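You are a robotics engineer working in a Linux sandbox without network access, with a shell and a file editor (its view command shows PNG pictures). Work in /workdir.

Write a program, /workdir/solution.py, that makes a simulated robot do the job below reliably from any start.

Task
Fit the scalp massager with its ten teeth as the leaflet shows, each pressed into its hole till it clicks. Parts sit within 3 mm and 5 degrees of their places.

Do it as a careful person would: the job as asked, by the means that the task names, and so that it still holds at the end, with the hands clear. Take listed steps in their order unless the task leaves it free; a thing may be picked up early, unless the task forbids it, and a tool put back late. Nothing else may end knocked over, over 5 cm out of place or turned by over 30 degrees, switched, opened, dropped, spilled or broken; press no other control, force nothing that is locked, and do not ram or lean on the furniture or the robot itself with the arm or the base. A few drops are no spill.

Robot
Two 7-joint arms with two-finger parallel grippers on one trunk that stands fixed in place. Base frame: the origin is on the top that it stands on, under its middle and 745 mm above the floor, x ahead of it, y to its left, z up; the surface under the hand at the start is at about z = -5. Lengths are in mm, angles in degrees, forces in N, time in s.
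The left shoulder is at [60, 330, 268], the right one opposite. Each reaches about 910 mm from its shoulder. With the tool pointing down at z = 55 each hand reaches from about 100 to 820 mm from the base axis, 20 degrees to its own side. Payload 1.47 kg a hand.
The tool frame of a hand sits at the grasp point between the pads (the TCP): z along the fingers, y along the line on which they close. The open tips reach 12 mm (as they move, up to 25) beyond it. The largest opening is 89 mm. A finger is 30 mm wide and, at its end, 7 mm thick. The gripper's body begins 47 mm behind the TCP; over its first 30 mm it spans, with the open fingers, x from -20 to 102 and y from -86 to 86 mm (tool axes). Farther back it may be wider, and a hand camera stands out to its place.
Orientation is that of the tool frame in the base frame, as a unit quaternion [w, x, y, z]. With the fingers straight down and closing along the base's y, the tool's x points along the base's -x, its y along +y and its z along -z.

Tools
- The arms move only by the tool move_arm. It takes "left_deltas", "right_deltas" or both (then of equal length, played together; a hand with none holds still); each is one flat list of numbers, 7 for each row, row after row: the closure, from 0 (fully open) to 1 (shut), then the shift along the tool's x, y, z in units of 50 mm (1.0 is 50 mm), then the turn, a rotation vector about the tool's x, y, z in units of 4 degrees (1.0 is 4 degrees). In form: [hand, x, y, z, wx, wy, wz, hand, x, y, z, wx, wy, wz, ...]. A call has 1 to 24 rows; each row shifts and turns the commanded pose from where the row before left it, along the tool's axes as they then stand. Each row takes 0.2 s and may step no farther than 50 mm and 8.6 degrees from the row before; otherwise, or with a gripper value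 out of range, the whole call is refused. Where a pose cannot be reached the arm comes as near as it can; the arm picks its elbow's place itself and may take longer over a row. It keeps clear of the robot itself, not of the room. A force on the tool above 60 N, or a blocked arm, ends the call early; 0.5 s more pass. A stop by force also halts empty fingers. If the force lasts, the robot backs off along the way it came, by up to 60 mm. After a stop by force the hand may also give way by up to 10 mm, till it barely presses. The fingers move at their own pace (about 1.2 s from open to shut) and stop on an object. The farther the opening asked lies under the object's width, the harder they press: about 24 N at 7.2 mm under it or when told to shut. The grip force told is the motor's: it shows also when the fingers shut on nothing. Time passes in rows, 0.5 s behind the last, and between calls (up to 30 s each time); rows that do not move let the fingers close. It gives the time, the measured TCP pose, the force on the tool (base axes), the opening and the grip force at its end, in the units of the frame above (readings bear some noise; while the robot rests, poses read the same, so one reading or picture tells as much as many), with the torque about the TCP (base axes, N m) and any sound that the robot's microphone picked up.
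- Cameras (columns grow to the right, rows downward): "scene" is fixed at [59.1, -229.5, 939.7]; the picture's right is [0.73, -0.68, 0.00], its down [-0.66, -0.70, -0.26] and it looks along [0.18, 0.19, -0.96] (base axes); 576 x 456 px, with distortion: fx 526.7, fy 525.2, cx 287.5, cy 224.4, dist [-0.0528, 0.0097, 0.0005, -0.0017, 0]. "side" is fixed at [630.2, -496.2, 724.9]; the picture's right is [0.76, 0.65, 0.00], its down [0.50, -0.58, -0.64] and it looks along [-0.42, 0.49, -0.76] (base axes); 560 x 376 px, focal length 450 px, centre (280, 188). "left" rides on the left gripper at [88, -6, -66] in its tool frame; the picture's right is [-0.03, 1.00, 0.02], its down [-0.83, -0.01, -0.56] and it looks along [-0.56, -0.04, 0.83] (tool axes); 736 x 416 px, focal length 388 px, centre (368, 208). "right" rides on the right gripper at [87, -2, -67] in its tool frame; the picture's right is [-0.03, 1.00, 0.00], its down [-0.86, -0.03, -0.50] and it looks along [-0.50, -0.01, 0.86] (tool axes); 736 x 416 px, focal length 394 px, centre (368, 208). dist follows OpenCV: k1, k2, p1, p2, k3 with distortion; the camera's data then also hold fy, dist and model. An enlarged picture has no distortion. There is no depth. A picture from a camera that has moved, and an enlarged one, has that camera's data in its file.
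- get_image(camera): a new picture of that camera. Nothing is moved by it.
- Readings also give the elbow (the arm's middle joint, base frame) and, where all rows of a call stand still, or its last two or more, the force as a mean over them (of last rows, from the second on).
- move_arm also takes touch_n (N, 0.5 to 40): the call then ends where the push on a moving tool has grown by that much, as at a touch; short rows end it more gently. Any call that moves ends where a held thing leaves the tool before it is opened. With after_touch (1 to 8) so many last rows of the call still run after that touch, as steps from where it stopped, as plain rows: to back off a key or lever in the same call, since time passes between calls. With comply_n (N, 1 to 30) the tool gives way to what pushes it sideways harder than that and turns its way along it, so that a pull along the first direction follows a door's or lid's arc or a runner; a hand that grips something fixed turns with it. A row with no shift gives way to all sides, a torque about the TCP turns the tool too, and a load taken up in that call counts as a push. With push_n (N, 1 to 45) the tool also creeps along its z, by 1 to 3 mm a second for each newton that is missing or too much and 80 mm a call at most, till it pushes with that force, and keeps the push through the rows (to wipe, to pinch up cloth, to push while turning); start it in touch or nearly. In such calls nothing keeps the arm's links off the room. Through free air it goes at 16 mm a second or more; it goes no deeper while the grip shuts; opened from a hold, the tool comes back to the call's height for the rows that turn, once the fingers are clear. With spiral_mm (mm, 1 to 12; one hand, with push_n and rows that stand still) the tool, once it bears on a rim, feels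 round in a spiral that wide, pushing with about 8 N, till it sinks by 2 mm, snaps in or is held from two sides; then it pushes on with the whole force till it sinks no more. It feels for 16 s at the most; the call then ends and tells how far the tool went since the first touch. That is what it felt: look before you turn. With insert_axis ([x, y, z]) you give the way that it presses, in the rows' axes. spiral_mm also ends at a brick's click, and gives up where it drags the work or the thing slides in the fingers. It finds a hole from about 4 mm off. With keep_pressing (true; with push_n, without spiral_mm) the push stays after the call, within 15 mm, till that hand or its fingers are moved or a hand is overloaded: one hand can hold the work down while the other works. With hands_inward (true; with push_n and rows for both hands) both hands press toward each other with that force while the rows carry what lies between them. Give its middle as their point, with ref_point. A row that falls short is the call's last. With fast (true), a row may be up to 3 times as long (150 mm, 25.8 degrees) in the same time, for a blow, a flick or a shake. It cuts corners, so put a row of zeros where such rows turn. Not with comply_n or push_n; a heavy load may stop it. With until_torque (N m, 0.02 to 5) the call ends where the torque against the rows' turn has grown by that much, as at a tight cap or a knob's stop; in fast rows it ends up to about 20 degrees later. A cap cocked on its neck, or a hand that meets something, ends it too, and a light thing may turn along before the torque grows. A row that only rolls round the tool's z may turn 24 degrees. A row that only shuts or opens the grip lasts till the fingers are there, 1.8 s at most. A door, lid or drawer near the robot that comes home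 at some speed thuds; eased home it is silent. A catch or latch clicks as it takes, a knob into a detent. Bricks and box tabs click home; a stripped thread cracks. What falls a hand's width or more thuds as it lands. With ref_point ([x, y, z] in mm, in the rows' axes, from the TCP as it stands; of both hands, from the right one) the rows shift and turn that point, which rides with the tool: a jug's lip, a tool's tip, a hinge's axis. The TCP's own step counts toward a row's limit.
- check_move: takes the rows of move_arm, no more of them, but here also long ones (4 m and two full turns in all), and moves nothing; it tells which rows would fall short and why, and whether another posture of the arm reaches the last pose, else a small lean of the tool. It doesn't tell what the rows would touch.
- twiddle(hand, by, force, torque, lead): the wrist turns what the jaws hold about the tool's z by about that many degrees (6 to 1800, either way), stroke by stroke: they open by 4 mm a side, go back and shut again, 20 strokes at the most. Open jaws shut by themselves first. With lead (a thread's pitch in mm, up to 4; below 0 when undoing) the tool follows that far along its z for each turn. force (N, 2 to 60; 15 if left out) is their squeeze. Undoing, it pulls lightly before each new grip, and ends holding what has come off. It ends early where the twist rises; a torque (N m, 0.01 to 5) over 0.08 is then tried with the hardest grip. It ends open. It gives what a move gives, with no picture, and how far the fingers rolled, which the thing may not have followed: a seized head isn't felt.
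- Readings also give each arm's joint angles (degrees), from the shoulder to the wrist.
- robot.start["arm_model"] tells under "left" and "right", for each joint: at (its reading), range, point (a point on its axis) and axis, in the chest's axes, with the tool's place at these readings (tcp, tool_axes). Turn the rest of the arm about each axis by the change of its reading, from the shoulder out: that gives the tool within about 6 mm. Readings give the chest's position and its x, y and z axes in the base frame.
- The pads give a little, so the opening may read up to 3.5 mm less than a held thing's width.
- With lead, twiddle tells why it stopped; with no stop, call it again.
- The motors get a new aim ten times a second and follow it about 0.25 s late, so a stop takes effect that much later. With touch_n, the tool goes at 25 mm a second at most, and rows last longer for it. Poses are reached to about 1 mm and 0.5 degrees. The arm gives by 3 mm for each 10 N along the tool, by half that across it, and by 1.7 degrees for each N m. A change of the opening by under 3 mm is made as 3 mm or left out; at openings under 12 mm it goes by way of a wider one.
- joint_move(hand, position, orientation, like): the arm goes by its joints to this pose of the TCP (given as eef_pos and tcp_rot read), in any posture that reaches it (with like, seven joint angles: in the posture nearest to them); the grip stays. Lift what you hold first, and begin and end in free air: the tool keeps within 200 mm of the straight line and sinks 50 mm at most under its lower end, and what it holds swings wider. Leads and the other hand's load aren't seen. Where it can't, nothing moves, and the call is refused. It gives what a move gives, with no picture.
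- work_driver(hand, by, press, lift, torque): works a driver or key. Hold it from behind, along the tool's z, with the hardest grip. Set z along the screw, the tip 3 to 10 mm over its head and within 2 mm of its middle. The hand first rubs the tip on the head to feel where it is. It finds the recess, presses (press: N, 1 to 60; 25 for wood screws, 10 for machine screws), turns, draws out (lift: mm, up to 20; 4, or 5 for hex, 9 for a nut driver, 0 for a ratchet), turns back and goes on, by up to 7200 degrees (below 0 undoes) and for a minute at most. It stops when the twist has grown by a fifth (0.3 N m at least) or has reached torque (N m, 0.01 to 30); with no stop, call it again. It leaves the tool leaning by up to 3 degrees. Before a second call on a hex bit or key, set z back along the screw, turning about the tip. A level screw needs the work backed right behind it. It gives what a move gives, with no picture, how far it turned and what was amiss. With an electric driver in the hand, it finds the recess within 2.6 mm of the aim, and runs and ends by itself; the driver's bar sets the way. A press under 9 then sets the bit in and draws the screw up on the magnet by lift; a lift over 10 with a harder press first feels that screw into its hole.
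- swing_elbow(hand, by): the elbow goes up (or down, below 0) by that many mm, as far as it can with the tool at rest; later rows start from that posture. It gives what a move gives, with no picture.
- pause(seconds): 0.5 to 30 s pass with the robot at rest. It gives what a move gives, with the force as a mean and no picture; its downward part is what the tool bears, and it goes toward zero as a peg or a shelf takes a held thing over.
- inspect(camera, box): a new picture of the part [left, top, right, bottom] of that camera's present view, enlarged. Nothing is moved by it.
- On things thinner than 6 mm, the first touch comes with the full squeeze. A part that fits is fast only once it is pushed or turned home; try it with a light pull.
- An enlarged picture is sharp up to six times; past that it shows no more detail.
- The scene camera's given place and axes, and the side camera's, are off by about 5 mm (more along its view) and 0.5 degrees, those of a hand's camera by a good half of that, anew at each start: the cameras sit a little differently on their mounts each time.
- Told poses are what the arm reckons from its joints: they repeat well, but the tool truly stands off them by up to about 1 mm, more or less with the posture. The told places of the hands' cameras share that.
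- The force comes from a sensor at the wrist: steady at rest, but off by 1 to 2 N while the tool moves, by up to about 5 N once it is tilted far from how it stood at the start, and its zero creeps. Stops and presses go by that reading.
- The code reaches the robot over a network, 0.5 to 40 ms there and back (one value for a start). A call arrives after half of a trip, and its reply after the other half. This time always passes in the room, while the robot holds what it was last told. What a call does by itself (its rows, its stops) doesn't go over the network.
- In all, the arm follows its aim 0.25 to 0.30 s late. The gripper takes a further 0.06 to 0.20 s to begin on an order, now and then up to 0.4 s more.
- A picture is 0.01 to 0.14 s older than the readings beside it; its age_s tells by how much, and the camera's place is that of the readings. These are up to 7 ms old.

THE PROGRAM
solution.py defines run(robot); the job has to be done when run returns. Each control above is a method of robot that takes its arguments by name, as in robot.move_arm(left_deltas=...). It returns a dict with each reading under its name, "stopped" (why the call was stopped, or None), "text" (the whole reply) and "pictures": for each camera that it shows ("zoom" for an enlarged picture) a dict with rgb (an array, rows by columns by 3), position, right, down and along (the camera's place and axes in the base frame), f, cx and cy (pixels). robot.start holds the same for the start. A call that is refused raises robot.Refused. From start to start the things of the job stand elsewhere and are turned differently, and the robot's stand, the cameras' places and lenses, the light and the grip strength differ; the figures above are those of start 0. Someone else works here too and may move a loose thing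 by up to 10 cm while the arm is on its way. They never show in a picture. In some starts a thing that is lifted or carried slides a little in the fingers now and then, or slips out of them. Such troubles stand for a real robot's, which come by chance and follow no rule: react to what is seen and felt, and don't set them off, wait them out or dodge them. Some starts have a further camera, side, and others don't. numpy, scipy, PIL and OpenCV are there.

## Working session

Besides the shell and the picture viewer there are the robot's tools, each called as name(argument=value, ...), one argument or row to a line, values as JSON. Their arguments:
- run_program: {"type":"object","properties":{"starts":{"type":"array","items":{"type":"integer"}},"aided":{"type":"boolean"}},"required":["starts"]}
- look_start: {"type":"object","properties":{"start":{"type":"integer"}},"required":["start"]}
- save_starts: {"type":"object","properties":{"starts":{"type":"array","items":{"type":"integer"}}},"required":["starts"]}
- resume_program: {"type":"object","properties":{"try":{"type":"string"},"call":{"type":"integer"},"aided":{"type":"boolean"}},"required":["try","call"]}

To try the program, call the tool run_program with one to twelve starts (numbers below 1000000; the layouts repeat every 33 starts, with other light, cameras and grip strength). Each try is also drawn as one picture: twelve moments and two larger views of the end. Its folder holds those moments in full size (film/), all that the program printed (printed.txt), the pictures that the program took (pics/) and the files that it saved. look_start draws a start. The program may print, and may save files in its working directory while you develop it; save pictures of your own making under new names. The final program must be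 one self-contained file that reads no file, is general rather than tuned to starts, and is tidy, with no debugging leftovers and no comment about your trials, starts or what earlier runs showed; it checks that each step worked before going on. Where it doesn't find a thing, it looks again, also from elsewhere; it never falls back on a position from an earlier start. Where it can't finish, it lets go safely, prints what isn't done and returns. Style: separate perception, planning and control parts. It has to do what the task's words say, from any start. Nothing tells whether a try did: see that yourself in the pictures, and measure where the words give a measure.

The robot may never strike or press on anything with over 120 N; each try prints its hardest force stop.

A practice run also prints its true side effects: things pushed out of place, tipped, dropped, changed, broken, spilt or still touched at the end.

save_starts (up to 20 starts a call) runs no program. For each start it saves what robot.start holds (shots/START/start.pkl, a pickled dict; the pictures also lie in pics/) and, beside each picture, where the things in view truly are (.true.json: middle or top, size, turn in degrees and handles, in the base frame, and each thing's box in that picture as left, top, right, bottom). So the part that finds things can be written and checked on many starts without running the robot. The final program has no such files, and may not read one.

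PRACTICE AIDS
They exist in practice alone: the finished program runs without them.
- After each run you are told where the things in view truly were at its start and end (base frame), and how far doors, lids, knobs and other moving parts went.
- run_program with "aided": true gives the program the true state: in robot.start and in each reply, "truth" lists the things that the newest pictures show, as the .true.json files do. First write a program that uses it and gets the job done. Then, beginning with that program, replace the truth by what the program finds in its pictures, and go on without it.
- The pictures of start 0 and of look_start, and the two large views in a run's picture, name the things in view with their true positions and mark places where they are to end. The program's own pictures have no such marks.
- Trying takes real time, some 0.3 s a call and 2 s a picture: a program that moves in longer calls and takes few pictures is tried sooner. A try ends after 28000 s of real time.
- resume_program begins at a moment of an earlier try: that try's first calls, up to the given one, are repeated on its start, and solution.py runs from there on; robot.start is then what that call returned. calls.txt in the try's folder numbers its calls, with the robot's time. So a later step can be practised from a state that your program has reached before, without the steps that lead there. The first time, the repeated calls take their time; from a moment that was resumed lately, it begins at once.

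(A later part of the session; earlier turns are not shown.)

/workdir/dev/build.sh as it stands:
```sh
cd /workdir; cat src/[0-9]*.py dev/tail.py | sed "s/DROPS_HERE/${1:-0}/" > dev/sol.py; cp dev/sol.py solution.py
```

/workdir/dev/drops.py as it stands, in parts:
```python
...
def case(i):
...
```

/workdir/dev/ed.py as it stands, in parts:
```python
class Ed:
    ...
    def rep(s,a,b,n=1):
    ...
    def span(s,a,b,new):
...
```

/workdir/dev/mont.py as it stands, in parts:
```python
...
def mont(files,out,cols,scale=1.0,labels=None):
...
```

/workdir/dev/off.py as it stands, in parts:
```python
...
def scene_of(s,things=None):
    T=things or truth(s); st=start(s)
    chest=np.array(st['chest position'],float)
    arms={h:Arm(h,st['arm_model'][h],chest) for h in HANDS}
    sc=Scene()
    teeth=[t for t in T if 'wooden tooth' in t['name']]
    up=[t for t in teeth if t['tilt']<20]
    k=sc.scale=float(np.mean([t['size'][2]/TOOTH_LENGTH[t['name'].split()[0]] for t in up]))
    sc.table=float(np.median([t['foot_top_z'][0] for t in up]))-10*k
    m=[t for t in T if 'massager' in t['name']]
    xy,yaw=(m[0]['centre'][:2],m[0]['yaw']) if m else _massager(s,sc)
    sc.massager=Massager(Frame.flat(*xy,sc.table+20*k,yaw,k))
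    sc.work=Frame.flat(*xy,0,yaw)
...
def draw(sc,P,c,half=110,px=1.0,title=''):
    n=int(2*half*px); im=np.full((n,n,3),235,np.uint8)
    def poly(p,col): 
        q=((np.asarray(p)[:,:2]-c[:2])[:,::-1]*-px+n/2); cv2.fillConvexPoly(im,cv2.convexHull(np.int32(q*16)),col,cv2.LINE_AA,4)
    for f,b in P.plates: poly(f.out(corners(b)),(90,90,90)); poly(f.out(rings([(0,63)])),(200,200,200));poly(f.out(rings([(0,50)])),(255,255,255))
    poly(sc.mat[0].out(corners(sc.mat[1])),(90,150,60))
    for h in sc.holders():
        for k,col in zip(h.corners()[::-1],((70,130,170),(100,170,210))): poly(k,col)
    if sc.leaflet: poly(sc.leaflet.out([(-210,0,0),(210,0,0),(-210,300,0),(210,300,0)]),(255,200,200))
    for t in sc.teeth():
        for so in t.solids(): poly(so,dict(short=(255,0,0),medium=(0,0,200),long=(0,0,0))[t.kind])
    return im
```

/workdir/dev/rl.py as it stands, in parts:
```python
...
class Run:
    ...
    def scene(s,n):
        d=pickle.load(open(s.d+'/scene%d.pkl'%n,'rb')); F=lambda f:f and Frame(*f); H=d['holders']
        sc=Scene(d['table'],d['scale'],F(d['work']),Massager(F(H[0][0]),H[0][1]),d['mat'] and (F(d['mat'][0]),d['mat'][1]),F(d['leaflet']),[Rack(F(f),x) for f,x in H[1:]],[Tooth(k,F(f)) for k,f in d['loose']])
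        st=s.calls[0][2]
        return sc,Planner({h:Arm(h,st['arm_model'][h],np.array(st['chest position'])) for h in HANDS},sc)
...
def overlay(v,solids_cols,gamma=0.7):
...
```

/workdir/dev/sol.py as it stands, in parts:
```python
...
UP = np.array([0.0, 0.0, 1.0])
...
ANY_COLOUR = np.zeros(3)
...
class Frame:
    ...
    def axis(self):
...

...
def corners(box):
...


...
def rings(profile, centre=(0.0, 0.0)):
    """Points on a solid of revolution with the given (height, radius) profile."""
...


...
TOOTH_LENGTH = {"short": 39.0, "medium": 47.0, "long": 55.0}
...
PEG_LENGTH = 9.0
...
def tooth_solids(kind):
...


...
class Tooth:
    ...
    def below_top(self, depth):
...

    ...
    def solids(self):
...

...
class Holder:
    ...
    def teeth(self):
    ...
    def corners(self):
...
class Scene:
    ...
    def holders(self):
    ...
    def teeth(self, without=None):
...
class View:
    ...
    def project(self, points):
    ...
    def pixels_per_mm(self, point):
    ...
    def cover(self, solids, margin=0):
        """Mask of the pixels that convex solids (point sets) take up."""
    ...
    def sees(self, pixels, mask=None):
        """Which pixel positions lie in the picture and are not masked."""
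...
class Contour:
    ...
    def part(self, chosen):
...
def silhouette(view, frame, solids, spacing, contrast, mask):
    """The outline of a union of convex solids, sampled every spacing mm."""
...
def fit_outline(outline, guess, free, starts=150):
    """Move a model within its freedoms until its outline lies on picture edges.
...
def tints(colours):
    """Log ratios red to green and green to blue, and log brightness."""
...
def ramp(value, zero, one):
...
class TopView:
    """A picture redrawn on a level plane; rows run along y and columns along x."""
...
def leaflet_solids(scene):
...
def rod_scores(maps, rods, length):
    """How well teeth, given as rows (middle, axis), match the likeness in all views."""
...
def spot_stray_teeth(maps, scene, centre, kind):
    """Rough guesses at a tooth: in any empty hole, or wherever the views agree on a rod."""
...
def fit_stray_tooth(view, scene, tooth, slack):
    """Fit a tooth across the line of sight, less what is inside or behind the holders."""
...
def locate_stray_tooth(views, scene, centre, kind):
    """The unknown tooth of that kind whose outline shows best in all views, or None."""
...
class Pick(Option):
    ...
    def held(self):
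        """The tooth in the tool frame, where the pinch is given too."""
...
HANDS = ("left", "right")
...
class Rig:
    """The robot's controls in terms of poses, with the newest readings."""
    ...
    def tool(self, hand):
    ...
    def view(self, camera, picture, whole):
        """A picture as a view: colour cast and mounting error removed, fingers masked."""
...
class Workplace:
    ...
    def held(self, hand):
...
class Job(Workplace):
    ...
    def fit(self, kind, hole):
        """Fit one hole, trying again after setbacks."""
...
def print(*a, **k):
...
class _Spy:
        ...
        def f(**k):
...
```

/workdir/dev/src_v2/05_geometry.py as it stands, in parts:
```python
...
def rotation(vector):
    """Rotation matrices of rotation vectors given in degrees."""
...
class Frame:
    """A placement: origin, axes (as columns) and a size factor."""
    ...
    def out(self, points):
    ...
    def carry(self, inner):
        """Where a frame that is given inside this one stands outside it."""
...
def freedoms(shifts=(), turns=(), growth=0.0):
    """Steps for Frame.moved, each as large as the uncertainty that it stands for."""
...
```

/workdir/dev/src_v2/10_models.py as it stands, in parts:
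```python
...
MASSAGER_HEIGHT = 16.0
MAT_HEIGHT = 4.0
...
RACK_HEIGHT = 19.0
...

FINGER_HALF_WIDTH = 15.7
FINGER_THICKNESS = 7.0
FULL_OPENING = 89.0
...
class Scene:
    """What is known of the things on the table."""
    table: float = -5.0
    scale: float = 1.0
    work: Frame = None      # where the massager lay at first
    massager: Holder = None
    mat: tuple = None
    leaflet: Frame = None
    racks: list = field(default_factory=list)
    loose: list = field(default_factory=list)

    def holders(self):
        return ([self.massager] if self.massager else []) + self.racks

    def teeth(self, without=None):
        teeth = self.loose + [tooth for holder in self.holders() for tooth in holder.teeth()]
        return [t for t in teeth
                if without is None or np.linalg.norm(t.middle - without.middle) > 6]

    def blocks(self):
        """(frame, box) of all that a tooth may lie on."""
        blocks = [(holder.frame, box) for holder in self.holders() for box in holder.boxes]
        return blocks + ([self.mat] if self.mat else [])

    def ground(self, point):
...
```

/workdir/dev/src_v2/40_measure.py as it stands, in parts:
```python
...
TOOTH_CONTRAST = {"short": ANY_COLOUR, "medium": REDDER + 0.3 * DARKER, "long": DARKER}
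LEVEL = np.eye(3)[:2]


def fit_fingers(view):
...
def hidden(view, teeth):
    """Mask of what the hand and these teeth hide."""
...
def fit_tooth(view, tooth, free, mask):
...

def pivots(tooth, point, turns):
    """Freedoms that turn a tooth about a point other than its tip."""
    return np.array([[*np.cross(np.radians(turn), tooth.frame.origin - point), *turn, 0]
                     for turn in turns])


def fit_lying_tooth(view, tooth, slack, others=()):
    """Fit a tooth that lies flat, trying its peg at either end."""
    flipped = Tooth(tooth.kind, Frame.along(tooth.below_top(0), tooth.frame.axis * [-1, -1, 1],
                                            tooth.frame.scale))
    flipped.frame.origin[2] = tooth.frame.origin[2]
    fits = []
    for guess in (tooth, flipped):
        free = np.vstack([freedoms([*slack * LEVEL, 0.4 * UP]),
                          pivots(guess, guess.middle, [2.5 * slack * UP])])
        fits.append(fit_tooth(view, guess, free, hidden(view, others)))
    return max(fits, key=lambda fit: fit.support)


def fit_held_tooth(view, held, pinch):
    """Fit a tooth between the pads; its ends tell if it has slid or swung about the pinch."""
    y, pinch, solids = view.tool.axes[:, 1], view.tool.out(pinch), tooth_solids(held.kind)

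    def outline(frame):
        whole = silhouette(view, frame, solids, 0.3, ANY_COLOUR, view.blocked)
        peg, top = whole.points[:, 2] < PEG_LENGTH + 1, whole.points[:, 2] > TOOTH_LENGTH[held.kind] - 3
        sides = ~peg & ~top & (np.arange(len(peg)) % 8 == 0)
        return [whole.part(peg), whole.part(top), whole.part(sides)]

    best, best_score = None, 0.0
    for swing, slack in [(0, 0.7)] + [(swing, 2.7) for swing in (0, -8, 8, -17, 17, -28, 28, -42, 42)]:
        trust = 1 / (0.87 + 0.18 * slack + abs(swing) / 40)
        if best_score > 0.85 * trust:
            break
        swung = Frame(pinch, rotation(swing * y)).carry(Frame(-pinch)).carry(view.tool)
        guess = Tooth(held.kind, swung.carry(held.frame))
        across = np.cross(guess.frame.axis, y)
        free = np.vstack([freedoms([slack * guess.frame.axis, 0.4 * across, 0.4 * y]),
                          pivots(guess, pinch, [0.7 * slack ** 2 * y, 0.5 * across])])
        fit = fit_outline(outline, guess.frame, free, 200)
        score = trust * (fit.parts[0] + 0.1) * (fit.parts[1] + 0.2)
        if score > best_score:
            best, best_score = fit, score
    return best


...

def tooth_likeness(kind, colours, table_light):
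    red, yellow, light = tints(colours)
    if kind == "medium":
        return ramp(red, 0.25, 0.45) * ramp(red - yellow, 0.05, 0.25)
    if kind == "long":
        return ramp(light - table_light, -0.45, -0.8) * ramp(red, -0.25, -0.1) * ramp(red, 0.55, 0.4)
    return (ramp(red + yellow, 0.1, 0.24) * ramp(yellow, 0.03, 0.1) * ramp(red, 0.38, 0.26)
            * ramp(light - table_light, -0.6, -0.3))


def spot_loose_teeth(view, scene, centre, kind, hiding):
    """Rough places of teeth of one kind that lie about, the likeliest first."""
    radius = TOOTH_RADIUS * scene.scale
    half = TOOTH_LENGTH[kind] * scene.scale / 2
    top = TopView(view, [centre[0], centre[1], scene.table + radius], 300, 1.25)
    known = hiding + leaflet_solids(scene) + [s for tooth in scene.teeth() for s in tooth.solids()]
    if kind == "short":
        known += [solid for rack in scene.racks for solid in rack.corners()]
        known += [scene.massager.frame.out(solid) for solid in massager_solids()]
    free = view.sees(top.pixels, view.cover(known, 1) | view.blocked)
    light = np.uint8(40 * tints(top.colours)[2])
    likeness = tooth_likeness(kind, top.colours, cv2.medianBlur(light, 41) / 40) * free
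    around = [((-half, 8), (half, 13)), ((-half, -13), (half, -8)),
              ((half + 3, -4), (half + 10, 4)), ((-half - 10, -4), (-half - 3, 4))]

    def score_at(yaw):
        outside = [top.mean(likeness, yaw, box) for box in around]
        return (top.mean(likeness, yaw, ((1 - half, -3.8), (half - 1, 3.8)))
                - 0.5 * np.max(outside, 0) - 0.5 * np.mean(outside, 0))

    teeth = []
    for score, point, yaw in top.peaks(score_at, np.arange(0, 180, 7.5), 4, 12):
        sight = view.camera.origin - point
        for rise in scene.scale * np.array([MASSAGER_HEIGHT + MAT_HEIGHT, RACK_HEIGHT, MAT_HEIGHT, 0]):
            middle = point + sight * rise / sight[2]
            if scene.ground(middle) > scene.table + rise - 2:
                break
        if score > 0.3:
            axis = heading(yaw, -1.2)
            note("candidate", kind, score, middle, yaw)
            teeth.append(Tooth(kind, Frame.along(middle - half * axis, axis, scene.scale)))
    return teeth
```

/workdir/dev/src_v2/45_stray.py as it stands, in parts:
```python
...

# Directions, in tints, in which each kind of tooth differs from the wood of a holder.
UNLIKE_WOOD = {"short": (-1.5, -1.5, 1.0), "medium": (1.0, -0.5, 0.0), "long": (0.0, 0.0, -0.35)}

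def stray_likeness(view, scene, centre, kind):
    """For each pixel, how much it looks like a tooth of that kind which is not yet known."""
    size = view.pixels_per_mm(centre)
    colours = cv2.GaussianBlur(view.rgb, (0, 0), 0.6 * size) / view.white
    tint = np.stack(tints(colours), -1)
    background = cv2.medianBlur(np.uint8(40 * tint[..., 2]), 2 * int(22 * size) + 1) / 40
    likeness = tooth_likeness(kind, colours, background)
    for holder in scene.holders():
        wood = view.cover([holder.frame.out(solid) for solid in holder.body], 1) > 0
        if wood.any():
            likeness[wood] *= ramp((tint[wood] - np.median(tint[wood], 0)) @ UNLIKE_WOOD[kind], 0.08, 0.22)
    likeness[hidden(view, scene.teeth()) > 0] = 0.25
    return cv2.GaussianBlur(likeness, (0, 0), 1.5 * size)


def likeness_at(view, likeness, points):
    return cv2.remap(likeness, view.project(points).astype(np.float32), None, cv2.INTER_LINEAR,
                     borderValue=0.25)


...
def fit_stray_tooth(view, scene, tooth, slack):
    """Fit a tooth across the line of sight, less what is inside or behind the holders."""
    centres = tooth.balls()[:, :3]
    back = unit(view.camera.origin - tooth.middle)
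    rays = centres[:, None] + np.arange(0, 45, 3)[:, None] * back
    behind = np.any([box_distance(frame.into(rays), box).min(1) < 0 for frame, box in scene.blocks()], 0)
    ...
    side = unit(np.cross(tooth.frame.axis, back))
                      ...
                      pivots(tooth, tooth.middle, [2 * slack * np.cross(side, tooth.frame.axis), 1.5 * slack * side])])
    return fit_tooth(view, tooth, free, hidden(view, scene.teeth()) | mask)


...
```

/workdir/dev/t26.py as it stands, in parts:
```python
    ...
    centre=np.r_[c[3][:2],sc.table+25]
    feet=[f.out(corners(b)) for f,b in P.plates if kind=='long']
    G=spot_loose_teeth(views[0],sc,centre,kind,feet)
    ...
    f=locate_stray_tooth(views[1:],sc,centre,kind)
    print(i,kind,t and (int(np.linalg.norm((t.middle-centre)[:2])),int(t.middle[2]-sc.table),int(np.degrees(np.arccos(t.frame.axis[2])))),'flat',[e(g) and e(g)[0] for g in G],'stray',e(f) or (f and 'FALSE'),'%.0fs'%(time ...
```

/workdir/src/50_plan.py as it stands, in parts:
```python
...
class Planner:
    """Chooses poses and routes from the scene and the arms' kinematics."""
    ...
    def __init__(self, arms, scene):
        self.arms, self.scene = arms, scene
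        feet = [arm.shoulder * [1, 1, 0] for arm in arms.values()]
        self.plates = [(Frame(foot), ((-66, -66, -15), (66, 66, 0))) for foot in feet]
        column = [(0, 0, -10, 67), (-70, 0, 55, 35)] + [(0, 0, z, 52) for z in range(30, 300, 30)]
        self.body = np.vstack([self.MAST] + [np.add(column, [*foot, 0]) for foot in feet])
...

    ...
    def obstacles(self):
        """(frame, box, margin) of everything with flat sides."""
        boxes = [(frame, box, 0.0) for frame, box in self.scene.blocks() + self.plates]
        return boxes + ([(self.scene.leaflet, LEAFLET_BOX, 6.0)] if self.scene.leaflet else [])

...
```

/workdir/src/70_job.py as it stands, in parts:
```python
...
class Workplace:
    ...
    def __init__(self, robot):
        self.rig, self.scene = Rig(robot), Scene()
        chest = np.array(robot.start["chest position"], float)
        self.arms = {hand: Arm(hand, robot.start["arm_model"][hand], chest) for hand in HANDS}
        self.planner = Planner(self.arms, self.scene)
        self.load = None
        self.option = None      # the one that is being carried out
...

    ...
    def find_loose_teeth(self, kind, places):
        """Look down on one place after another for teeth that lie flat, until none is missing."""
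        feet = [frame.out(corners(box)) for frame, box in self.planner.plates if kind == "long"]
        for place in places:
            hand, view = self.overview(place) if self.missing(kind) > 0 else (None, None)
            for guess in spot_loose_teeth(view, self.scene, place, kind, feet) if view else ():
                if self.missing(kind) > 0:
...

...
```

```bash
cd /workdir/dev; cat > e1.py <<'EOF'
from ed import Ed
with Ed('40_measure.py') as e:
    e.span("def tooth_likeness(", "def spot_loose_teeth(", '''def tooth_likeness(kind, colours, seen, pixels_per_mm):
    """For each pixel, how much its colour is that of a tooth: red, dark grey or pale wood."""
    red, yellow, light = tints(colours)
    if kind == "medium":
        return ramp(red, 0.25, 0.45) * ramp(red - yellow, 0.05, 0.25)

    def against(background):
        return light - cv2.medianBlur(np.uint8(40 * background), 2 * int(25 * pixels_per_mm) + 1) / 40

    if kind == "short":
        return (ramp(red + yellow, 0.1, 0.24) * ramp(yellow, 0.03, 0.1) * ramp(red, 0.38, 0.26)
                * ramp(against(light), -0.6, -0.3))
    table = seen & (np.hypot(red, yellow) < 0.15)
    shade = against(np.where(table, light, np.median(light[table] if table.any() else light)))
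    return ramp(shade, -0.3, -0.7) * ramp(red, -0.25, -0.1) * ramp(red + yellow + 0.3 * shade, 0.3, 0.1)


''')
    e.rep("""    light = np.uint8(40 * tints(top.colours)[2])
    likeness = tooth_likeness(kind, top.colours, cv2.medianBlur(light, 41) / 40) * free
""", """    likeness = tooth_likeness(kind, top.colours, free, 1 / top.step) * free
""")
    e.rep("np.arange(0, 180, 7.5), 4, 12)", "np.arange(0, 180, 7.5), 5, half - 7)")
    e.span("def fit_lying_tooth(", "def fit_held_tooth(", '''def fit_lying_tooth(view, tooth, slack, others=()):
    """Fit a tooth that lies flat, trying its peg at either end."""
    half_turn = Frame(tooth.middle, rotation(180 * UP)).carry(Frame(-tooth.middle))
    fits = []
    for guess in (tooth, Tooth(tooth.kind, half_turn.carry(tooth.frame))):
        free = np.vstack([freedoms([*slack * LEVEL, 0.4 * UP]),
                          pivots(guess, guess.middle, [2.5 * slack * UP])])
        fits.append(fit_tooth(view, guess, free, hidden(view, others)))
    return max(fits, key=lambda fit: fit.support)


''')
with Ed('45_stray.py') as e:
    e.span("# Directions, in tints", "def likeness_at(", '''def stray_likeness(view, scene, centre, kind):
    """For each pixel, how much it looks like a tooth of that kind which is not yet known."""
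    size = view.pixels_per_mm(centre)
    colours = cv2.GaussianBlur(view.rgb, (0, 0), 0.6 * size) / view.white
    likeness = tooth_likeness(kind, colours, view.blocked == 0, size)
    if kind != "long":
        unlike_wood = np.stack(tints(colours), -1) @ ((-1.5, -1.5, 1.0) if kind == "short" else (1.0, -0.5, 0.0))
        for holder in scene.holders():
            wood = view.cover([holder.frame.out(solid) for solid in holder.body], 1) > 0
            if wood.any():
                likeness[wood] *= ramp(unlike_wood[wood] - np.median(unlike_wood[wood]), 0.08, 0.22)
    likeness[hidden(view, scene.teeth()) > 0] = 0.25
    return cv2.GaussianBlur(likeness, (0, 0), 1.5 * size)


''')
EOF
python3 e1.py; sh build.sh; sed -i "s/feet=\[f.out(corners(b)) for f,b in P.plates if kind=='long'\]/feet=[f.out(corners(b)) for f,b in P.plates if kind=='long']+[b[:3]+rings([(-0.7*b[3],0.7*b[3]),(0,b[3]),(0.7*b[3],0.7*b[3])]) for b in P.MAST]/" t26.py
export OMP_NUM_THREADS=1 OPENBLAS_NUM_THREADS=1; (python3 t26.py 1 2 3 4 11 12 13 14 18 19 20 21 > a.txt & python3 t26.py 24 25 26 27 30 31 32 33 38 39 40 41 > b.txt; wait); cat a.txt b.txt; grep -n "def rings" -A8 ../src/05_geometry.py;  grep -n "def carry" -A4 ../src/05_geometry.py
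```

```text
1 long (155, 4, 91) flat [1.7, 368.9, 388.8, 358.3, 260.3] stray None 3s
2 long (156, 4, 91) flat [362.5, 368.6, 352.5, 14.9, 381.5] stray None 3s
3 long (42, 4, 91) flat [3.0, 17.5, 23.0, 38.0] stray (4.3, 3) 3s
4 long (1, 46, 0) flat [227.0, 215.2, 207.2, 199.1, 165.8] stray None 3s
11 long (158, 6, 91) flat [1.4, 310.8, 311.0, 303.7, 281.4] stray None 3s
12 long (36, 10, 91) flat [2.2, 237.4, 218.0, 258.9, 219.8] stray (1.3, 0) 3s
13 long (1, 50, 0) flat [193.6, 132.4, 199.0, 174.0, 180.7] stray (0.6, 1) 3s
14 long (63, 6, 91) flat [3.3, 148.2, 216.7, 60.2, 199.6] stray None 3s
18 long (36, 17, 118) flat [9.1, 122.4, 147.2, 160.5, 221.5] stray (0.4, 1) 3s
19 long (9, 44, 0) flat [174.5, 210.9, 170.7, 169.7, 270.9] stray (0.6, 0) 3s
20 long (0, 29, 0) flat [147.3, 138.9, 172.5, 242.1, 191.1] stray None 3s
21 long (1, 25, 0) flat [196.6, 29.5, 19.2, 146.4, 52.7] stray (0.7, 1) 3s
24 long (1, 50, 0) flat [287.4, 89.8, 260.4, 101.7, 89.7] stray (1.9, 0) 2s
25 long (30, 10, 90) flat [3.1, 258.5, 222.9, 281.0, 201.5] stray (1.8, 2) 3s
26 long (108, 6, 91) flat [1.7, 338.0, 315.2, 313.9, 304.4] stray (4.3, 2) 3s
27 long (58, 9, 96) flat [5.0, 166.8, 165.4, 233.1, 225.3] stray (1.1, 0) 3s
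30 long (189, 7, 91) flat [4.2, 456.7, 18.1, 468.1, 181.0] stray None 3s
31 long (88, 7, 91) flat [3.4, 339.6, 366.2, 329.7, 221.3] stray (2.6, 3) 3s
32 long (2, 48, 0) flat [176.5, 42.1, 121.0, 112.8, 80.3] stray (1.0, 0) 3s
33 long (1, 34, 0) flat [188.8, 180.5, 184.4, 279.4, 181.2] stray (1.3, 0) 3s
38 long (58, 5, 91) flat [3.6, 192.2, 184.8, 180.6, 18.7] stray (2.1, 3) 3s
39 long (0, 31, 0) flat [160.9, 160.5, 171.9, 170.8, 201.1] stray (1.0, 0) 3s
40 long (56, 5, 91) flat [2.6, 56.4, 34.5, 293.9, 201.2] stray (5.7, 1) 3s
41 long (19, 24, 91) flat [1.3, 282.0, 19.1, 302.5, 297.6] stray (0.6, 1) 2s
107:def rings(profile, centre=(0.0, 0.0)):
108-    """Points on a solid of revolution with the given (height, radius) profile."""
109-    circle = heading(np.arange(0, 360, 7.5))
110-    return np.vstack([circle * r + [centre[0], centre[1], z] for z, r in profile])
111-
112-
113-def grid(*ranges):
114-    """All combinations of the values, as one flat array for each range."""
115-    return [g.ravel().astype(float) for g in np.meshgrid(*ranges, indexing="ij")]
68:    def carry(self, inner):
69-        """Where a frame that is given inside this one stands outside it."""
70-        return Frame(self.out(inner.origin), self.axes @ inner.axes, self.scale * inner.scale)
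71-
72-    def relative(self, outer):
```

```bash
cd /workdir/dev; python3 t27.py 4 20; cp m.png m2.png; cat > t29.py <<'EOF'
from drops import *
ims=[]
for i in map(int,sys.argv[1:]):
    c,sc,P,views,t=case(i); kind=c[2]; centre=np.r_[c[3][:2],sc.table+25]
    feet=[f.out(corners(b)) for f,b in P.plates if kind=='long']+[b[:3]+rings([(-0.7*b[3],0.7*b[3]),(0,b[3]),(0.7*b[3],0.7*b[3])]) for b in P.MAST]
    G=spot_loose_teeth(views[0],sc,centre,kind,feet)
    ims.append(overlay(views[0],[(g.solids(),(0,0,255)) for g in G]+[(feet,(255,0,0))]))
mont(ims,'m.png',2)
a=cv2.imread('m.png');b=cv2.imread('m2.png'); cv2.imwrite('m.png',np.vstack([a,b[:,:a.shape[1]]]))
EOF
python3 t29.py 2 33
```

```text
(no output)
```

View /workdir/dev/m.png

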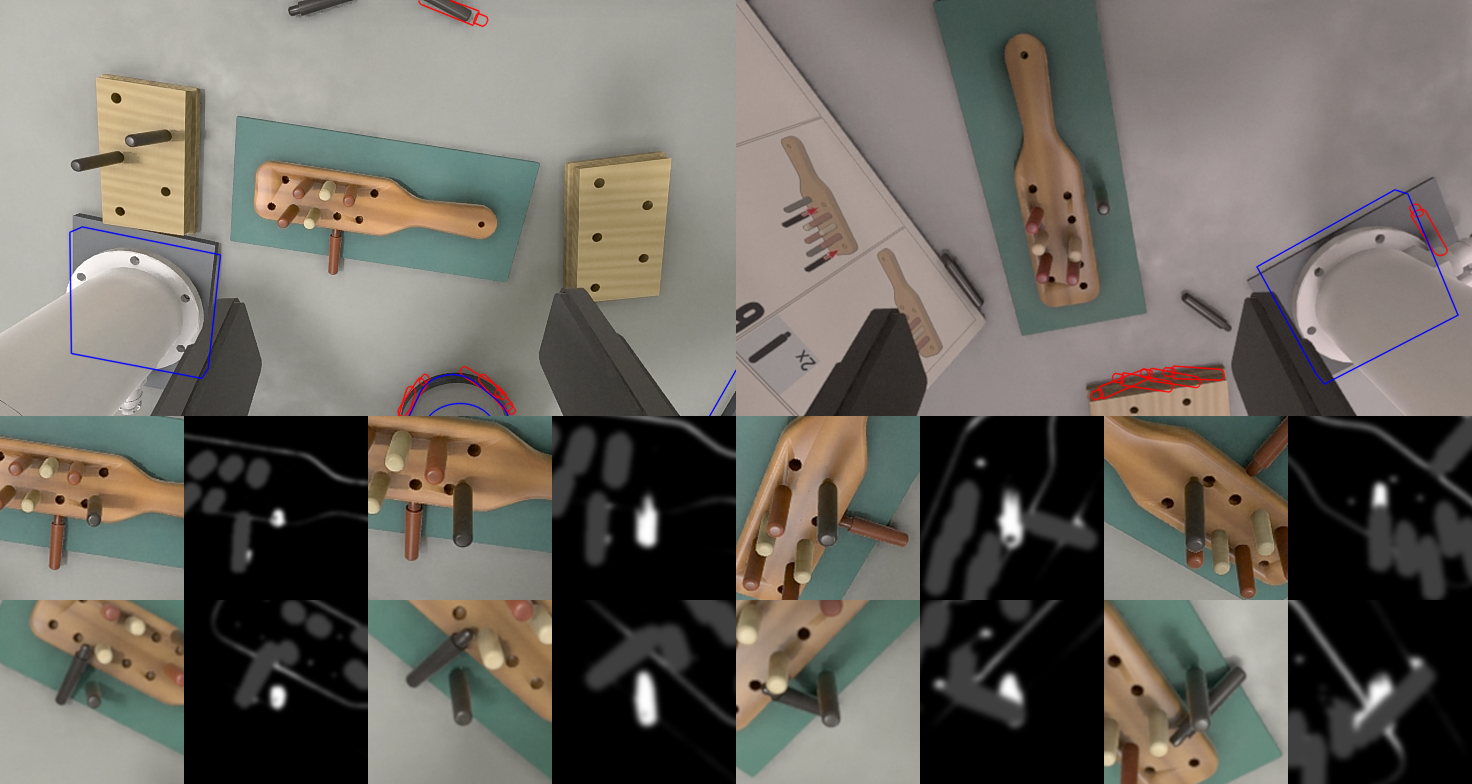

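```bash
cd /workdir/dev; cat > t30.py <<'EOF'
from rl import *
ims=[]
for name,foot in (('21_4',(60,330)),('21_21',(60,330)),('24_50',(60,330)),('24_16',(60,330)),('24_25',(60,-330)),('24_24',(60,-330)),('24_25',(0,0)),('21_4',(0,0))):
    r=Run(name); c=np.array([*foot,0.]); pts=c+np.array([(80,70,0),(80,-70,0),(80,0,0),(0,-70*np.sign(foot[1]+.1),0),(-80,-70*np.sign(foot[1]+.1),0)]); best=(-1,)
    for k in r.views:
        if r.calls[k[0]][0]=='get_image' and k[1] in HANDS:
            v=r.view(*k); s=v.sees(v.project(pts)).sum()+0.1*v.pixels_per_mm(c)
            if s>best[0]: best=(s,v)
    top=TopView(best[1],c,110,0.6); im=np.uint8(255*np.clip(top.colours[...,::-1]/255,0,1)**.6).copy()
    f=lambda x:int(round((x+110)/0.6))
    cv2.rectangle(im,(f(-66),f(-66)),(f(66),f(66)),(255,0,0),1); cv2.line(im,(f(80),0),(f(80),400),(0,0,255),1); cv2.circle(im,(f(0),f(0)),int(52/.6),(0,255,0))
    ims.append(im)
mont(ims,'m.png',4)
EOF
python3 t30.py
```

```text
(no output)
```

View /workdir/dev/m.png

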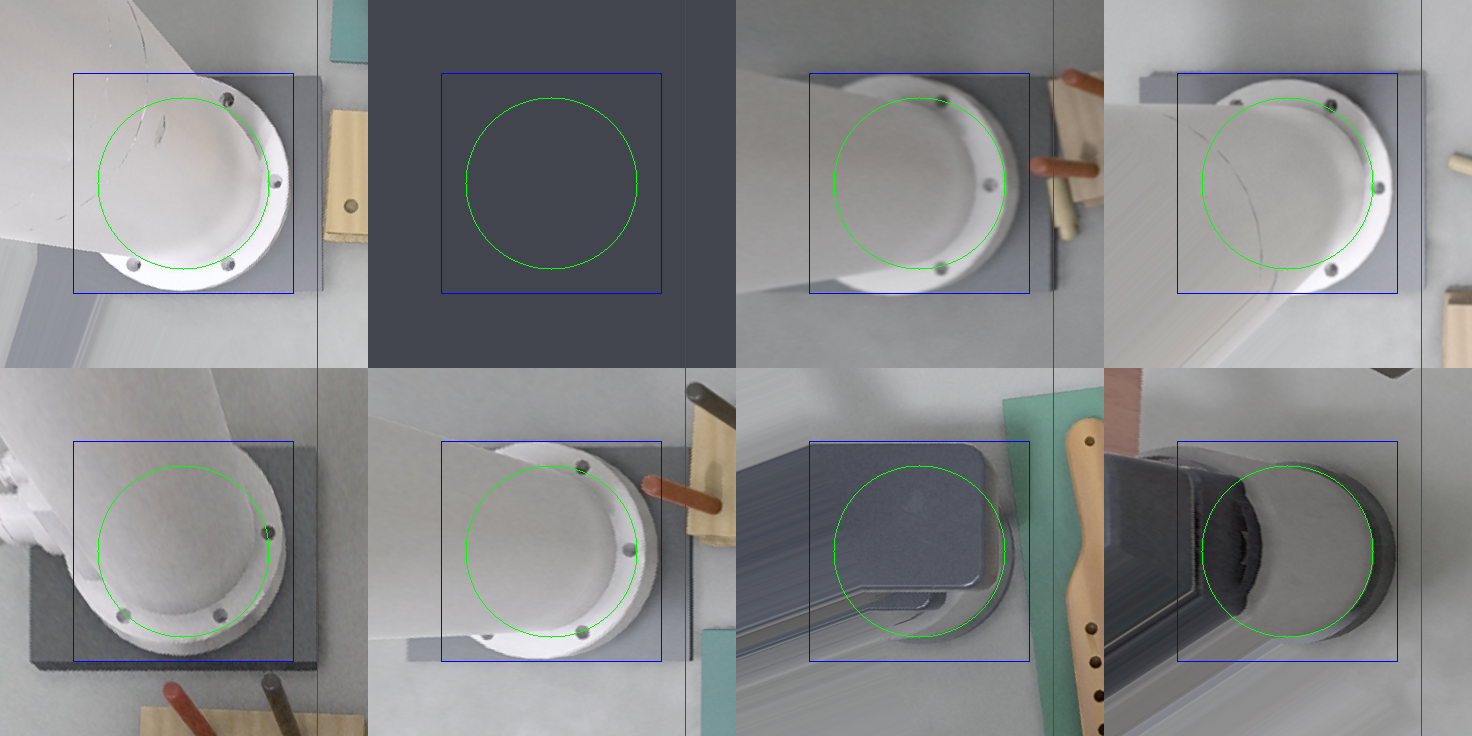

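```bash
cd /workdir/dev; cat > e1.py <<'EOF'
from ed import Ed
with Ed('10_models.py') as e:
    e.rep("FINGER_HALF_WIDTH = 15.7\n", "# Each arm's column stands on a plate, whose frame sits under the shoulder.\nPLATE_BOX = ((-88, -66, -15), (82, 66, 0))\n\nFINGER_HALF_WIDTH = 15.7\n")
    e.rep("    loose: list = field(default_factory=list)\n", "    loose: list = field(default_factory=list)\n    plates: list = field(default_factory=list)\n")
    e.rep("        return blocks + ([self.mat] if self.mat else [])\n", "        return blocks + ([self.mat] if self.mat else []) + [(plate, PLATE_BOX) for plate in self.plates]\n")
with Ed('40_measure.py') as e:
    e.rep("ramp(red + yellow + 0.3 * shade, 0.3, 0.1)", "ramp(red + yellow + 0.5 * shade, 0.25, 0.0)")
    e.rep("def spot_loose_teeth(view, scene, centre, kind, hiding):", "def spot_loose_teeth(view, scene, centre, kind):")
    e.span("    known = hiding + ", "    free = view.sees(", '''    known = leaflet_solids(scene) + [solid for tooth in scene.teeth() for solid in tooth.solids()]
    if kind == "short":
        known += [holder.frame.out(solid) for holder in scene.holders() for solid in holder.body]
    if kind == "long":
        known += [plate.out(corners(PLATE_BOX)) for plate in scene.plates] + [MAST_FOOT]
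''')
    e.rep("LEVEL = np.eye(3)[:2]\n", "LEVEL = np.eye(3)[:2]\nMAST_FOOT = rings([(-10, 64), (70, 64)])\n")
    e.rep("for rise in scene.scale * np.array([MASSAGER_HEIGHT + MAT_HEIGHT, RACK_HEIGHT, MAT_HEIGHT, 0]):", "for rise in rises:")
    e.rep("    teeth = []\n    for score, point, yaw", "    rises = [*scene.scale * np.array([MASSAGER_HEIGHT + MAT_HEIGHT, RACK_HEIGHT, MAT_HEIGHT, 0]), -scene.table]\n    teeth = []\n    for score, point, yaw")
    e.rep("for rise in rises:", "for rise in sorted(rises, reverse=True):")
with Ed('45_stray.py') as e:
    e.rep("""    likeness[hidden(view, scene.teeth()) > 0] = 0.25
    return cv2.GaussianBlur(likeness, (0, 0), 1.5 * size)
""", """    likeness[hidden(view, [tooth for tooth in scene.teeth() if tooth.kind == kind]) > 0] = 0
    return cv2.GaussianBlur(np.maximum(likeness, np.float32(0.25) * hidden(view, scene.teeth())), (0, 0), 1.5 * size)
""")
with Ed('50_plan.py') as e:
    e.rep("        self.plates = [(Frame(foot), ((-66, -66, -15), (66, 66, 0))) for foot in feet]\n", "")
    e.rep("self.scene.blocks() + self.plates]", "self.scene.blocks()]")
    e.rep("feet = [arm.shoulder * [1, 1, 0] for arm in arms.values()]", "feet = [plate.origin for plate in scene.plates]")
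with Ed('70_job.py') as e:
    e.rep("        self.rig, self.scene = Rig(robot), Scene()\n", "        self.rig = Rig(robot)\n")
    e.rep("        self.planner = Planner(self.arms, self.scene)\n", "        self.scene = Scene(plates=[Frame(arm.shoulder * [1, 1, 0]) for arm in self.arms.values()])\n        self.planner = Planner(self.arms, self.scene)\n")
    e.rep("""        feet = [frame.out(corners(box)) for frame, box in self.planner.plates if kind == "long"]\n""", "")
    e.rep("place, kind, feet)", "place, kind)")
EOF
python3 e1.py; sh build.sh
sed -i "s/    sc=Scene()/    sc=Scene(plates=[Frame(a.shoulder*[1,1,0]) for a in arms.values()])/; s/for f,b in P.plates: poly/for f,b in [(p,PLATE_BOX) for p in sc.plates]: poly/" off.py
sed -i "s/        st=s.calls\[0\]\[2\]/        st=s.calls[0][2]; sc.plates=[Frame(np.array([60.,y,0])) for y in (330,-330)]/" rl.py
sed -i "/feet=/d; s/,kind,feet)/,kind)/" t26.py t29.py
export OMP_NUM_THREADS=1 OPENBLAS_NUM_THREADS=1; (python3 t26.py $(seq 0 20) > a.txt & python3 t26.py $(seq 21 41) > b.txt; wait); cat a.txt b.txt
```

```text
0 medium (41, 8, 91) flat [1.0, 19.1, 15.2] stray (1.8, 1) 3s
1 long (155, 4, 91) flat [1.7, 261.5, 199.3, 22.5, 178.3] stray None 2s
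2 long (156, 4, 91) flat [14.9, 242.5, 260.2, 213.1, 230.8] stray None 3s
3 long (42, 4, 91) flat [1.9, 18.8, 21.7] stray (4.2, 3) 3s
4 long (1, 46, 0) flat [193.8, 158.4, 200.2, 162.0, 158.4] stray (2.1, 0) 3s
5 short (500, 6, 91) flat [] stray None 2s
6 short None flat [] stray None 2s
7 medium (58, 8, 83) flat [3.0, 20.0, 17.5] stray (1.5, 8) 3s
8 medium (1, 30, 0) flat [] stray (0.7, 0) 3s
9 medium (0, 46, 0) flat [] stray (0.5, 0) 2s
10 medium (29, 17, 127) flat [12.4] stray (0.7, 2) 3s
11 long (158, 6, 91) flat [1.4, 310.7, 194.4, 22.0, 161.7] stray None 2s
12 long (36, 10, 91) flat [2.2, 225.3, 221.4, 165.4, 233.5] stray (1.3, 0) 3s
13 long (1, 50, 0) flat [193.6, 132.4, 268.6, 24.4, 192.8] stray (0.6, 1) 3s
14 long (63, 6, 91) flat [3.3, 148.2, 60.2, 128.3, 126.2] stray None 2s
15 medium (1, 40, 0) flat [17.0, 22.3] stray (1.2, 0) 2s
16 medium (1, 21, 0) flat [] stray (1.2, 0) 2s
17 medium (0, 39, 0) flat [] stray (0.8, 0) 2s
18 long (36, 17, 118) flat [9.6, 123.9, 148.9, 129.7, 138.0] stray (0.5, 1) 3s
19 long (9, 44, 0) flat [173.6, 171.6, 215.8, 169.0, 228.9] stray (0.7, 0) 3s
20 long (0, 29, 0) flat [140.6, 148.9, 214.0, 155.2, 137.1] stray (4.6, 5) 2s
21 long (1, 25, 0) flat [56.7, 23.1, 27.9, 196.6, 113.1] stray (0.8, 1) 3s
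22 medium (1, 46, 0) flat [21.0, 26.3] stray (1.1, 0) 3s
23 medium (17, 27, 91) flat [2.5, 17.4, 16.1] stray (1.3, 2) 3s
24 long (1, 50, 0) flat [102.8, 88.6, 91.0, 200.5, 127.9] stray (2.0, 0) 3s
25 long (30, 10, 90) flat [4.1, 256.0, 131.6, 224.4, 201.9] stray (4.9, 2) 3s
26 long (108, 6, 91) flat [1.7, 60.5, 87.4, 110.6, 166.7] stray (4.3, 2) 3s
27 long (58, 9, 96) flat [5.0, 166.6, 200.6, 181.0, 173.3] stray (5.5, 1) 3s
28 medium (3, 44, 0) flat [23.5, 21.3] stray (1.5, 0) 3s
29 medium (0, 45, 0) flat [21.5, 30.1] stray (1.3, 0) 2s
30 long (189, 7, 91) flat [4.2, 180.6, 115.9, 156.9, 136.1] stray None 3s
31 long (88, 7, 91) flat [3.4, 218.8, 165.5, 274.5, 190.7] stray (2.4, 2) 3s
32 long (2, 48, 0) flat [176.5, 82.0, 40.6, 61.6, 47.8] stray (11.7, 0) 3s
33 long (1, 34, 0) flat [182.3, 188.6, 184.2, 181.0, 34.9] stray (1.3, 0) 3s
34 medium (26, 27, 0) flat [] stray (0.3, 0) 3s
35 medium (9, 43, 0) flat [38.5, 19.1] stray (1.0, 0) 3s
36 medium (27, 5, 91) flat [1.8, 18.0, 16.2] stray (0.7, 1) 3s
37 medium (3, 34, 15) flat [] stray (1.2, 3) 2s
38 long (58, 5, 91) flat [3.6, 171.6, 18.7, 24.5] stray (2.2, 3) 3s
39 long (0, 31, 0) flat [204.2] stray (1.0, 0) 3s
40 long (56, 5, 91) flat [51.5, 3.4, 19.5, 293.9, 71.0] stray (0.5, 4) 3s
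41 long (19, 24, 91) flat [1.3, 18.4, 174.3, 182.3, 181.5] stray (0.6, 1) 2s
```

```bash
cd /workdir/dev; cat > e1.py <<'EOF'
from ed import Ed
with Ed('40_measure.py') as e:
    e.rep('''def pivots(tooth''', '''def tooth_contours(view, kind, contrast, mask, frame):
    """A tooth's outline as peg, top and sides; the ends count most, as they fix it lengthwise."""
    whole = silhouette(view, frame, tooth_solids(kind), 0.3, contrast, mask)
    peg, top = whole.points[:, 2] < PEG_LENGTH + 1, whole.points[:, 2] > TOOTH_LENGTH[kind] - 3
    stride = int(np.clip(2.4 * view.pixels_per_mm(frame.origin) / 2, 3, 8))
    return [whole.part(peg), whole.part(top), whole.part(~peg & ~top & (np.arange(len(peg)) % stride == 0))]


def pivots(tooth''')
    e.span("    y, pinch, solids = view.tool", "    best, best_score = None, 0.0", '''    y, pinch = view.tool.axes[:, 1], view.tool.out(pinch)
    outline = partial(tooth_contours, view, held.kind, ANY_COLOUR, view.blocked, 8)
''')
    e.rep("contrast, mask, frame):", "contrast, mask, stride, frame):")
    e.rep("    stride = int(np.clip(2.4 * view.pixels_per_mm(frame.origin) / 2, 3, 8))\n", "")
with Ed('45_stray.py') as e:
    e.rep("""    return fit_tooth(view, tooth, free, hidden(view, scene.teeth()) | mask)
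""", """    range_ = np.linalg.norm(tooth.middle - view.camera.origin)
    mask |= hidden(view, [other for other in scene.teeth()
                          if np.linalg.norm(other.below_top(0) - view.camera.origin) < range_ + 5])
    return fit_outline(partial(tooth_contours, view, tooth.kind, TOOTH_CONTRAST[tooth.kind], mask, 3),
                       tooth.frame, free)
""")
EOF
python3 e1.py; sh build.sh; sed -i "s/'flat',\[e(g) and e(g)\[0\] for g in G\]/'flat',min([999]+[e(g)[0] for g in G if t])/" t26.py
export OMP_NUM_THREADS=1 OPENBLAS_NUM_THREADS=1; (python3 t26.py $(seq 0 20) > a.txt & python3 t26.py $(seq 21 41) > b.txt; wait); paste a.txt b.txt
```

```text
0 medium (41, 8, 91) flat 1.0 stray (1.9, 1) 3s	21 long (1, 25, 0) flat 23.1 stray None 3s
1 long (155, 4, 91) flat 1.7 stray None 2s	22 medium (1, 46, 0) flat 21.0 stray (1.1, 0) 3s
2 long (156, 4, 91) flat 14.9 stray None 3s	23 medium (17, 27, 91) flat 2.5 stray (1.5, 2) 3s
3 long (42, 4, 91) flat 1.9 stray None 3s	24 long (1, 50, 0) flat 88.6 stray (2.0, 0) 3s
4 long (1, 46, 0) flat 158.4 stray (2.4, 0) 3s	25 long (30, 10, 90) flat 4.1 stray (1.8, 2) 3s
5 short (500, 6, 91) flat 999 stray None 2s	26 long (108, 6, 91) flat 1.7 stray (3.5, 2) 3s
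6 short None flat 999 stray None 2s	27 long (58, 9, 96) flat 5.0 stray (1.1, 0) 2s
7 medium (58, 8, 83) flat 3.0 stray (1.5, 8) 3s	28 medium (3, 44, 0) flat 21.3 stray (1.6, 0) 2s
8 medium (1, 30, 0) flat 999 stray (0.6, 0) 3s	29 medium (0, 45, 0) flat 21.5 stray (1.3, 0) 2s
9 medium (0, 46, 0) flat 999 stray (0.5, 0) 2s	30 long (189, 7, 91) flat 4.2 stray None 3s
10 medium (29, 17, 127) flat 12.4 stray (0.7, 2) 3s	31 long (88, 7, 91) flat 3.4 stray (2.4, 2) 3s
11 long (158, 6, 91) flat 1.4 stray None 2s	32 long (2, 48, 0) flat 40.6 stray None 3s
12 long (36, 10, 91) flat 2.2 stray (1.0, 0) 2s	33 long (1, 34, 0) flat 34.9 stray (1.3, 0) 2s
13 long (1, 50, 0) flat 24.4 stray (0.6, 1) 3s	34 medium (26, 27, 0) flat 999 stray (0.3, 0) 2s
14 long (63, 6, 91) flat 3.3 stray None 2s	35 medium (9, 43, 0) flat 19.1 stray (1.0, 0) 2s
15 medium (1, 40, 0) flat 17.0 stray (1.2, 0) 2s	36 medium (27, 5, 91) flat 1.8 stray (0.8, 1) 3s
16 medium (1, 21, 0) flat 999 stray (1.2, 0) 2s	37 medium (3, 34, 15) flat 999 stray (1.3, 4) 2s
17 medium (0, 39, 0) flat 999 stray (0.7, 0) 2s	38 long (58, 5, 91) flat 3.6 stray (2.1, 3) 3s
18 long (36, 17, 118) flat 9.6 stray (0.5, 1) 3s	39 long (0, 31, 0) flat 204.2 stray (1.0, 0) 3s
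19 long (9, 44, 0) flat 169.0 stray (0.5, 0) 3s	40 long (56, 5, 91) flat 3.4 stray (2.2, 1) 3s
20 long (0, 29, 0) flat 137.1 stray None 2s	41 long (19, 24, 91) flat 1.3 stray (0.6, 1) 2s
```

```bash
cd /workdir/dev; cat > t31.py <<'EOF'
from drops import *
np.set_printoptions(precision=2)
for i in map(int,sys.argv[1:]):
    c,sc,P,views,t=case(i); kind=c[2]; centre=np.r_[c[3][:2],sc.table+25]; L=[]
    sol.note=lambda *a:L.append(a)
    f=locate_stray_tooth(views[1:],sc,centre,kind)
    maps=[(v,stray_likeness(v,sc,centre,kind)) for v in views[1:]]
    print(i,'truth rod',rod_scores(maps,np.r_[t.middle,t.frame.axis][None],t.length),[round(fit_stray_tooth(v,sc,t,1.0).support,2) for v in views[1:]],[((g.middle-t.middle).round(),g.frame.axis[2].round(2)) for g in spot_stray_teeth(maps,sc,centre,kind)][:2])
    for a in sorted(L,key=lambda a:-a[4])[:3]: print('   ',(a[1]-t.middle).round(1),round(a[3],2),round(a[4],2),np.array(a[5]),a[6],a[7])
EOF
python3 t31.py 3 14 20 21 32 13 19 33
```

```text
3 truth rod [0.55] [0.56, 0.53, 0.79] [(array([-0., -2., -4.]), np.float64(0.06)), (array([-0., -2., -4.]), np.float64(-0.06))]
    [-0.1 -1.4 -3.5] 0.0 0.5 [0.24 0.62 0.82] [40, 44, 47] [0.61]
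    [-0.4 -1.5 -3.8] -0.01 0.45 [0.36 0.56 0.64] [40, 44, 46] [0.64]
    [-6.1 -0.8  2. ] 0.24 0.32 [0.29 0.35 0.45] [45, 47, 48] [0.42]
14 truth rod [0.39] [0.9, 0.97, 0.9] [(array([-131.,  -88.,    0.]), np.float64(0.05)), (array([-131.,  -88.,    0.]), np.float64(-0.05))]
    [-129.9  -92.9   -1.6] 0.18 0.3 [0.31 0.38 0.43] [20, 25, 27] [0.53]
    [-132.9  -93.3   -2.9] -0.16 0.18 [0.34 0.12 0.28] [18, 19, 26] [0.68]
    [-131.2  -88.4    0.1] -0.05 -0.0 [0. 0. 0.] [0, 2, 1] [0.64]
20 truth rod [0.55] [0.87, 0.67, 0.38] [(array([ 0., -1., -4.]), np.float64(0.99)), (array([ 0., -1., -4.]), np.float64(-0.99))]
    [-0.   0.4 -4.6] 0.99 0.39 [0.92 0.16 0.38] [25, 24, 22] [0.56]
    [-0.4  0.1 -3.4] -0.99 0.37 [0.77 0.16 0.45] [25, 21, 23] [0.55]
    [-120.   115.6  -23.1] 0.27 0.21 [0.63 0.3  0.03] [16, 12, 18] [0.44]
21 truth rod [0.61] [0.58, 0.61, 0.86] [(array([1., 2., 7.]), np.float64(-1.0)), (array([1., 2., 7.]), np.float64(1.0))]
    [-0.4 -0.6  0.3] 1.0 0.49 [0.58 0.51 0.71] [38, 35, 35] [0.6]
    [ 0.3 -0.6 -0. ] 1.0 0.47 [0.54 0.45 0.65] [40, 38, 37] [0.6]
    [-0.7 -0.2  1.6] -1.0 0.41 [0.48 0.54 0.45] [41, 40, 38] [0.62]
32 truth rod [0.72] [0.75, 0.63, 0.57] [(array([  5.,   0., -12.]), np.float64(1.0)), (array([ 0.,  1., -9.]), np.float64(-0.98))]
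    [ 0.3  0.9 -9.7] 1.0 0.47 [0.6  0.44 0.68] [31, 30, 31] [0.73]
    [ 0.2  0.1 -7.8] 1.0 0.45 [0.6  0.4  0.66] [32, 31, 30] [0.74]
    [-0.3  0.4 -1.3] -1.0 0.41 [0.49 0.47 0.45] [49, 48, 49] [0.76]
13 truth rod [0.82] [0.84, 0.71, 0.69] [(array([ -6.,   8., -11.]), np.float64(1.0)), (array([ 0., -0., -1.]), np.float64(0.99))]
    [-0.4 -0.3  0.3] 1.0 0.62 [0.83 0.69 0.67] [47, 44, 47] [0.84]
    [-0.4 -0.3  0.3] 1.0 0.62 [0.83 0.69 0.67] [47, 44, 47] [0.85]
    [-0.4 -0.3  0.3] 1.0 0.62 [0.83 0.69 0.66] [47, 44, 47] [0.85]
19 truth rod [0.75] [0.84, 0.6, 0.9] [(array([ 1., -0.,  2.]), np.float64(-1.0)), (array([ 1., -0.,  2.]), np.float64(1.0))]
    [-0.5 -0.1  0.1] 1.0 0.58 [0.79 0.53 0.89] [29, 40, 30] [0.74]
    [-0.5 -0.1  0.2] 1.0 0.57 [0.77 0.54 0.89] [29, 39, 30] [0.74]
    [-1.   0.   3.1] -1.0 0.53 [0.69 0.56 0.71] [30, 41, 29] [0.74]
33 truth rod [0.85] [0.75, 0.84, 0.78] [(array([ 1., -1.,  2.]), np.float64(1.0)), (array([ 1., -1.,  2.]), np.float64(-1.0))]
    [ 0.3  0.5 -1.2] 1.0 0.57 [0.68 0.72 0.74] [40, 39, 43] [0.83]
    [0.4 0.9 0.9] -1.0 0.46 [0.58 0.57 0.58] [41, 41, 43] [0.82]
    [-133.3  136.5  -27.2] 0.66 0.17 [0.28 0.36 0.07] [23, 17, 22] [0.46]
```

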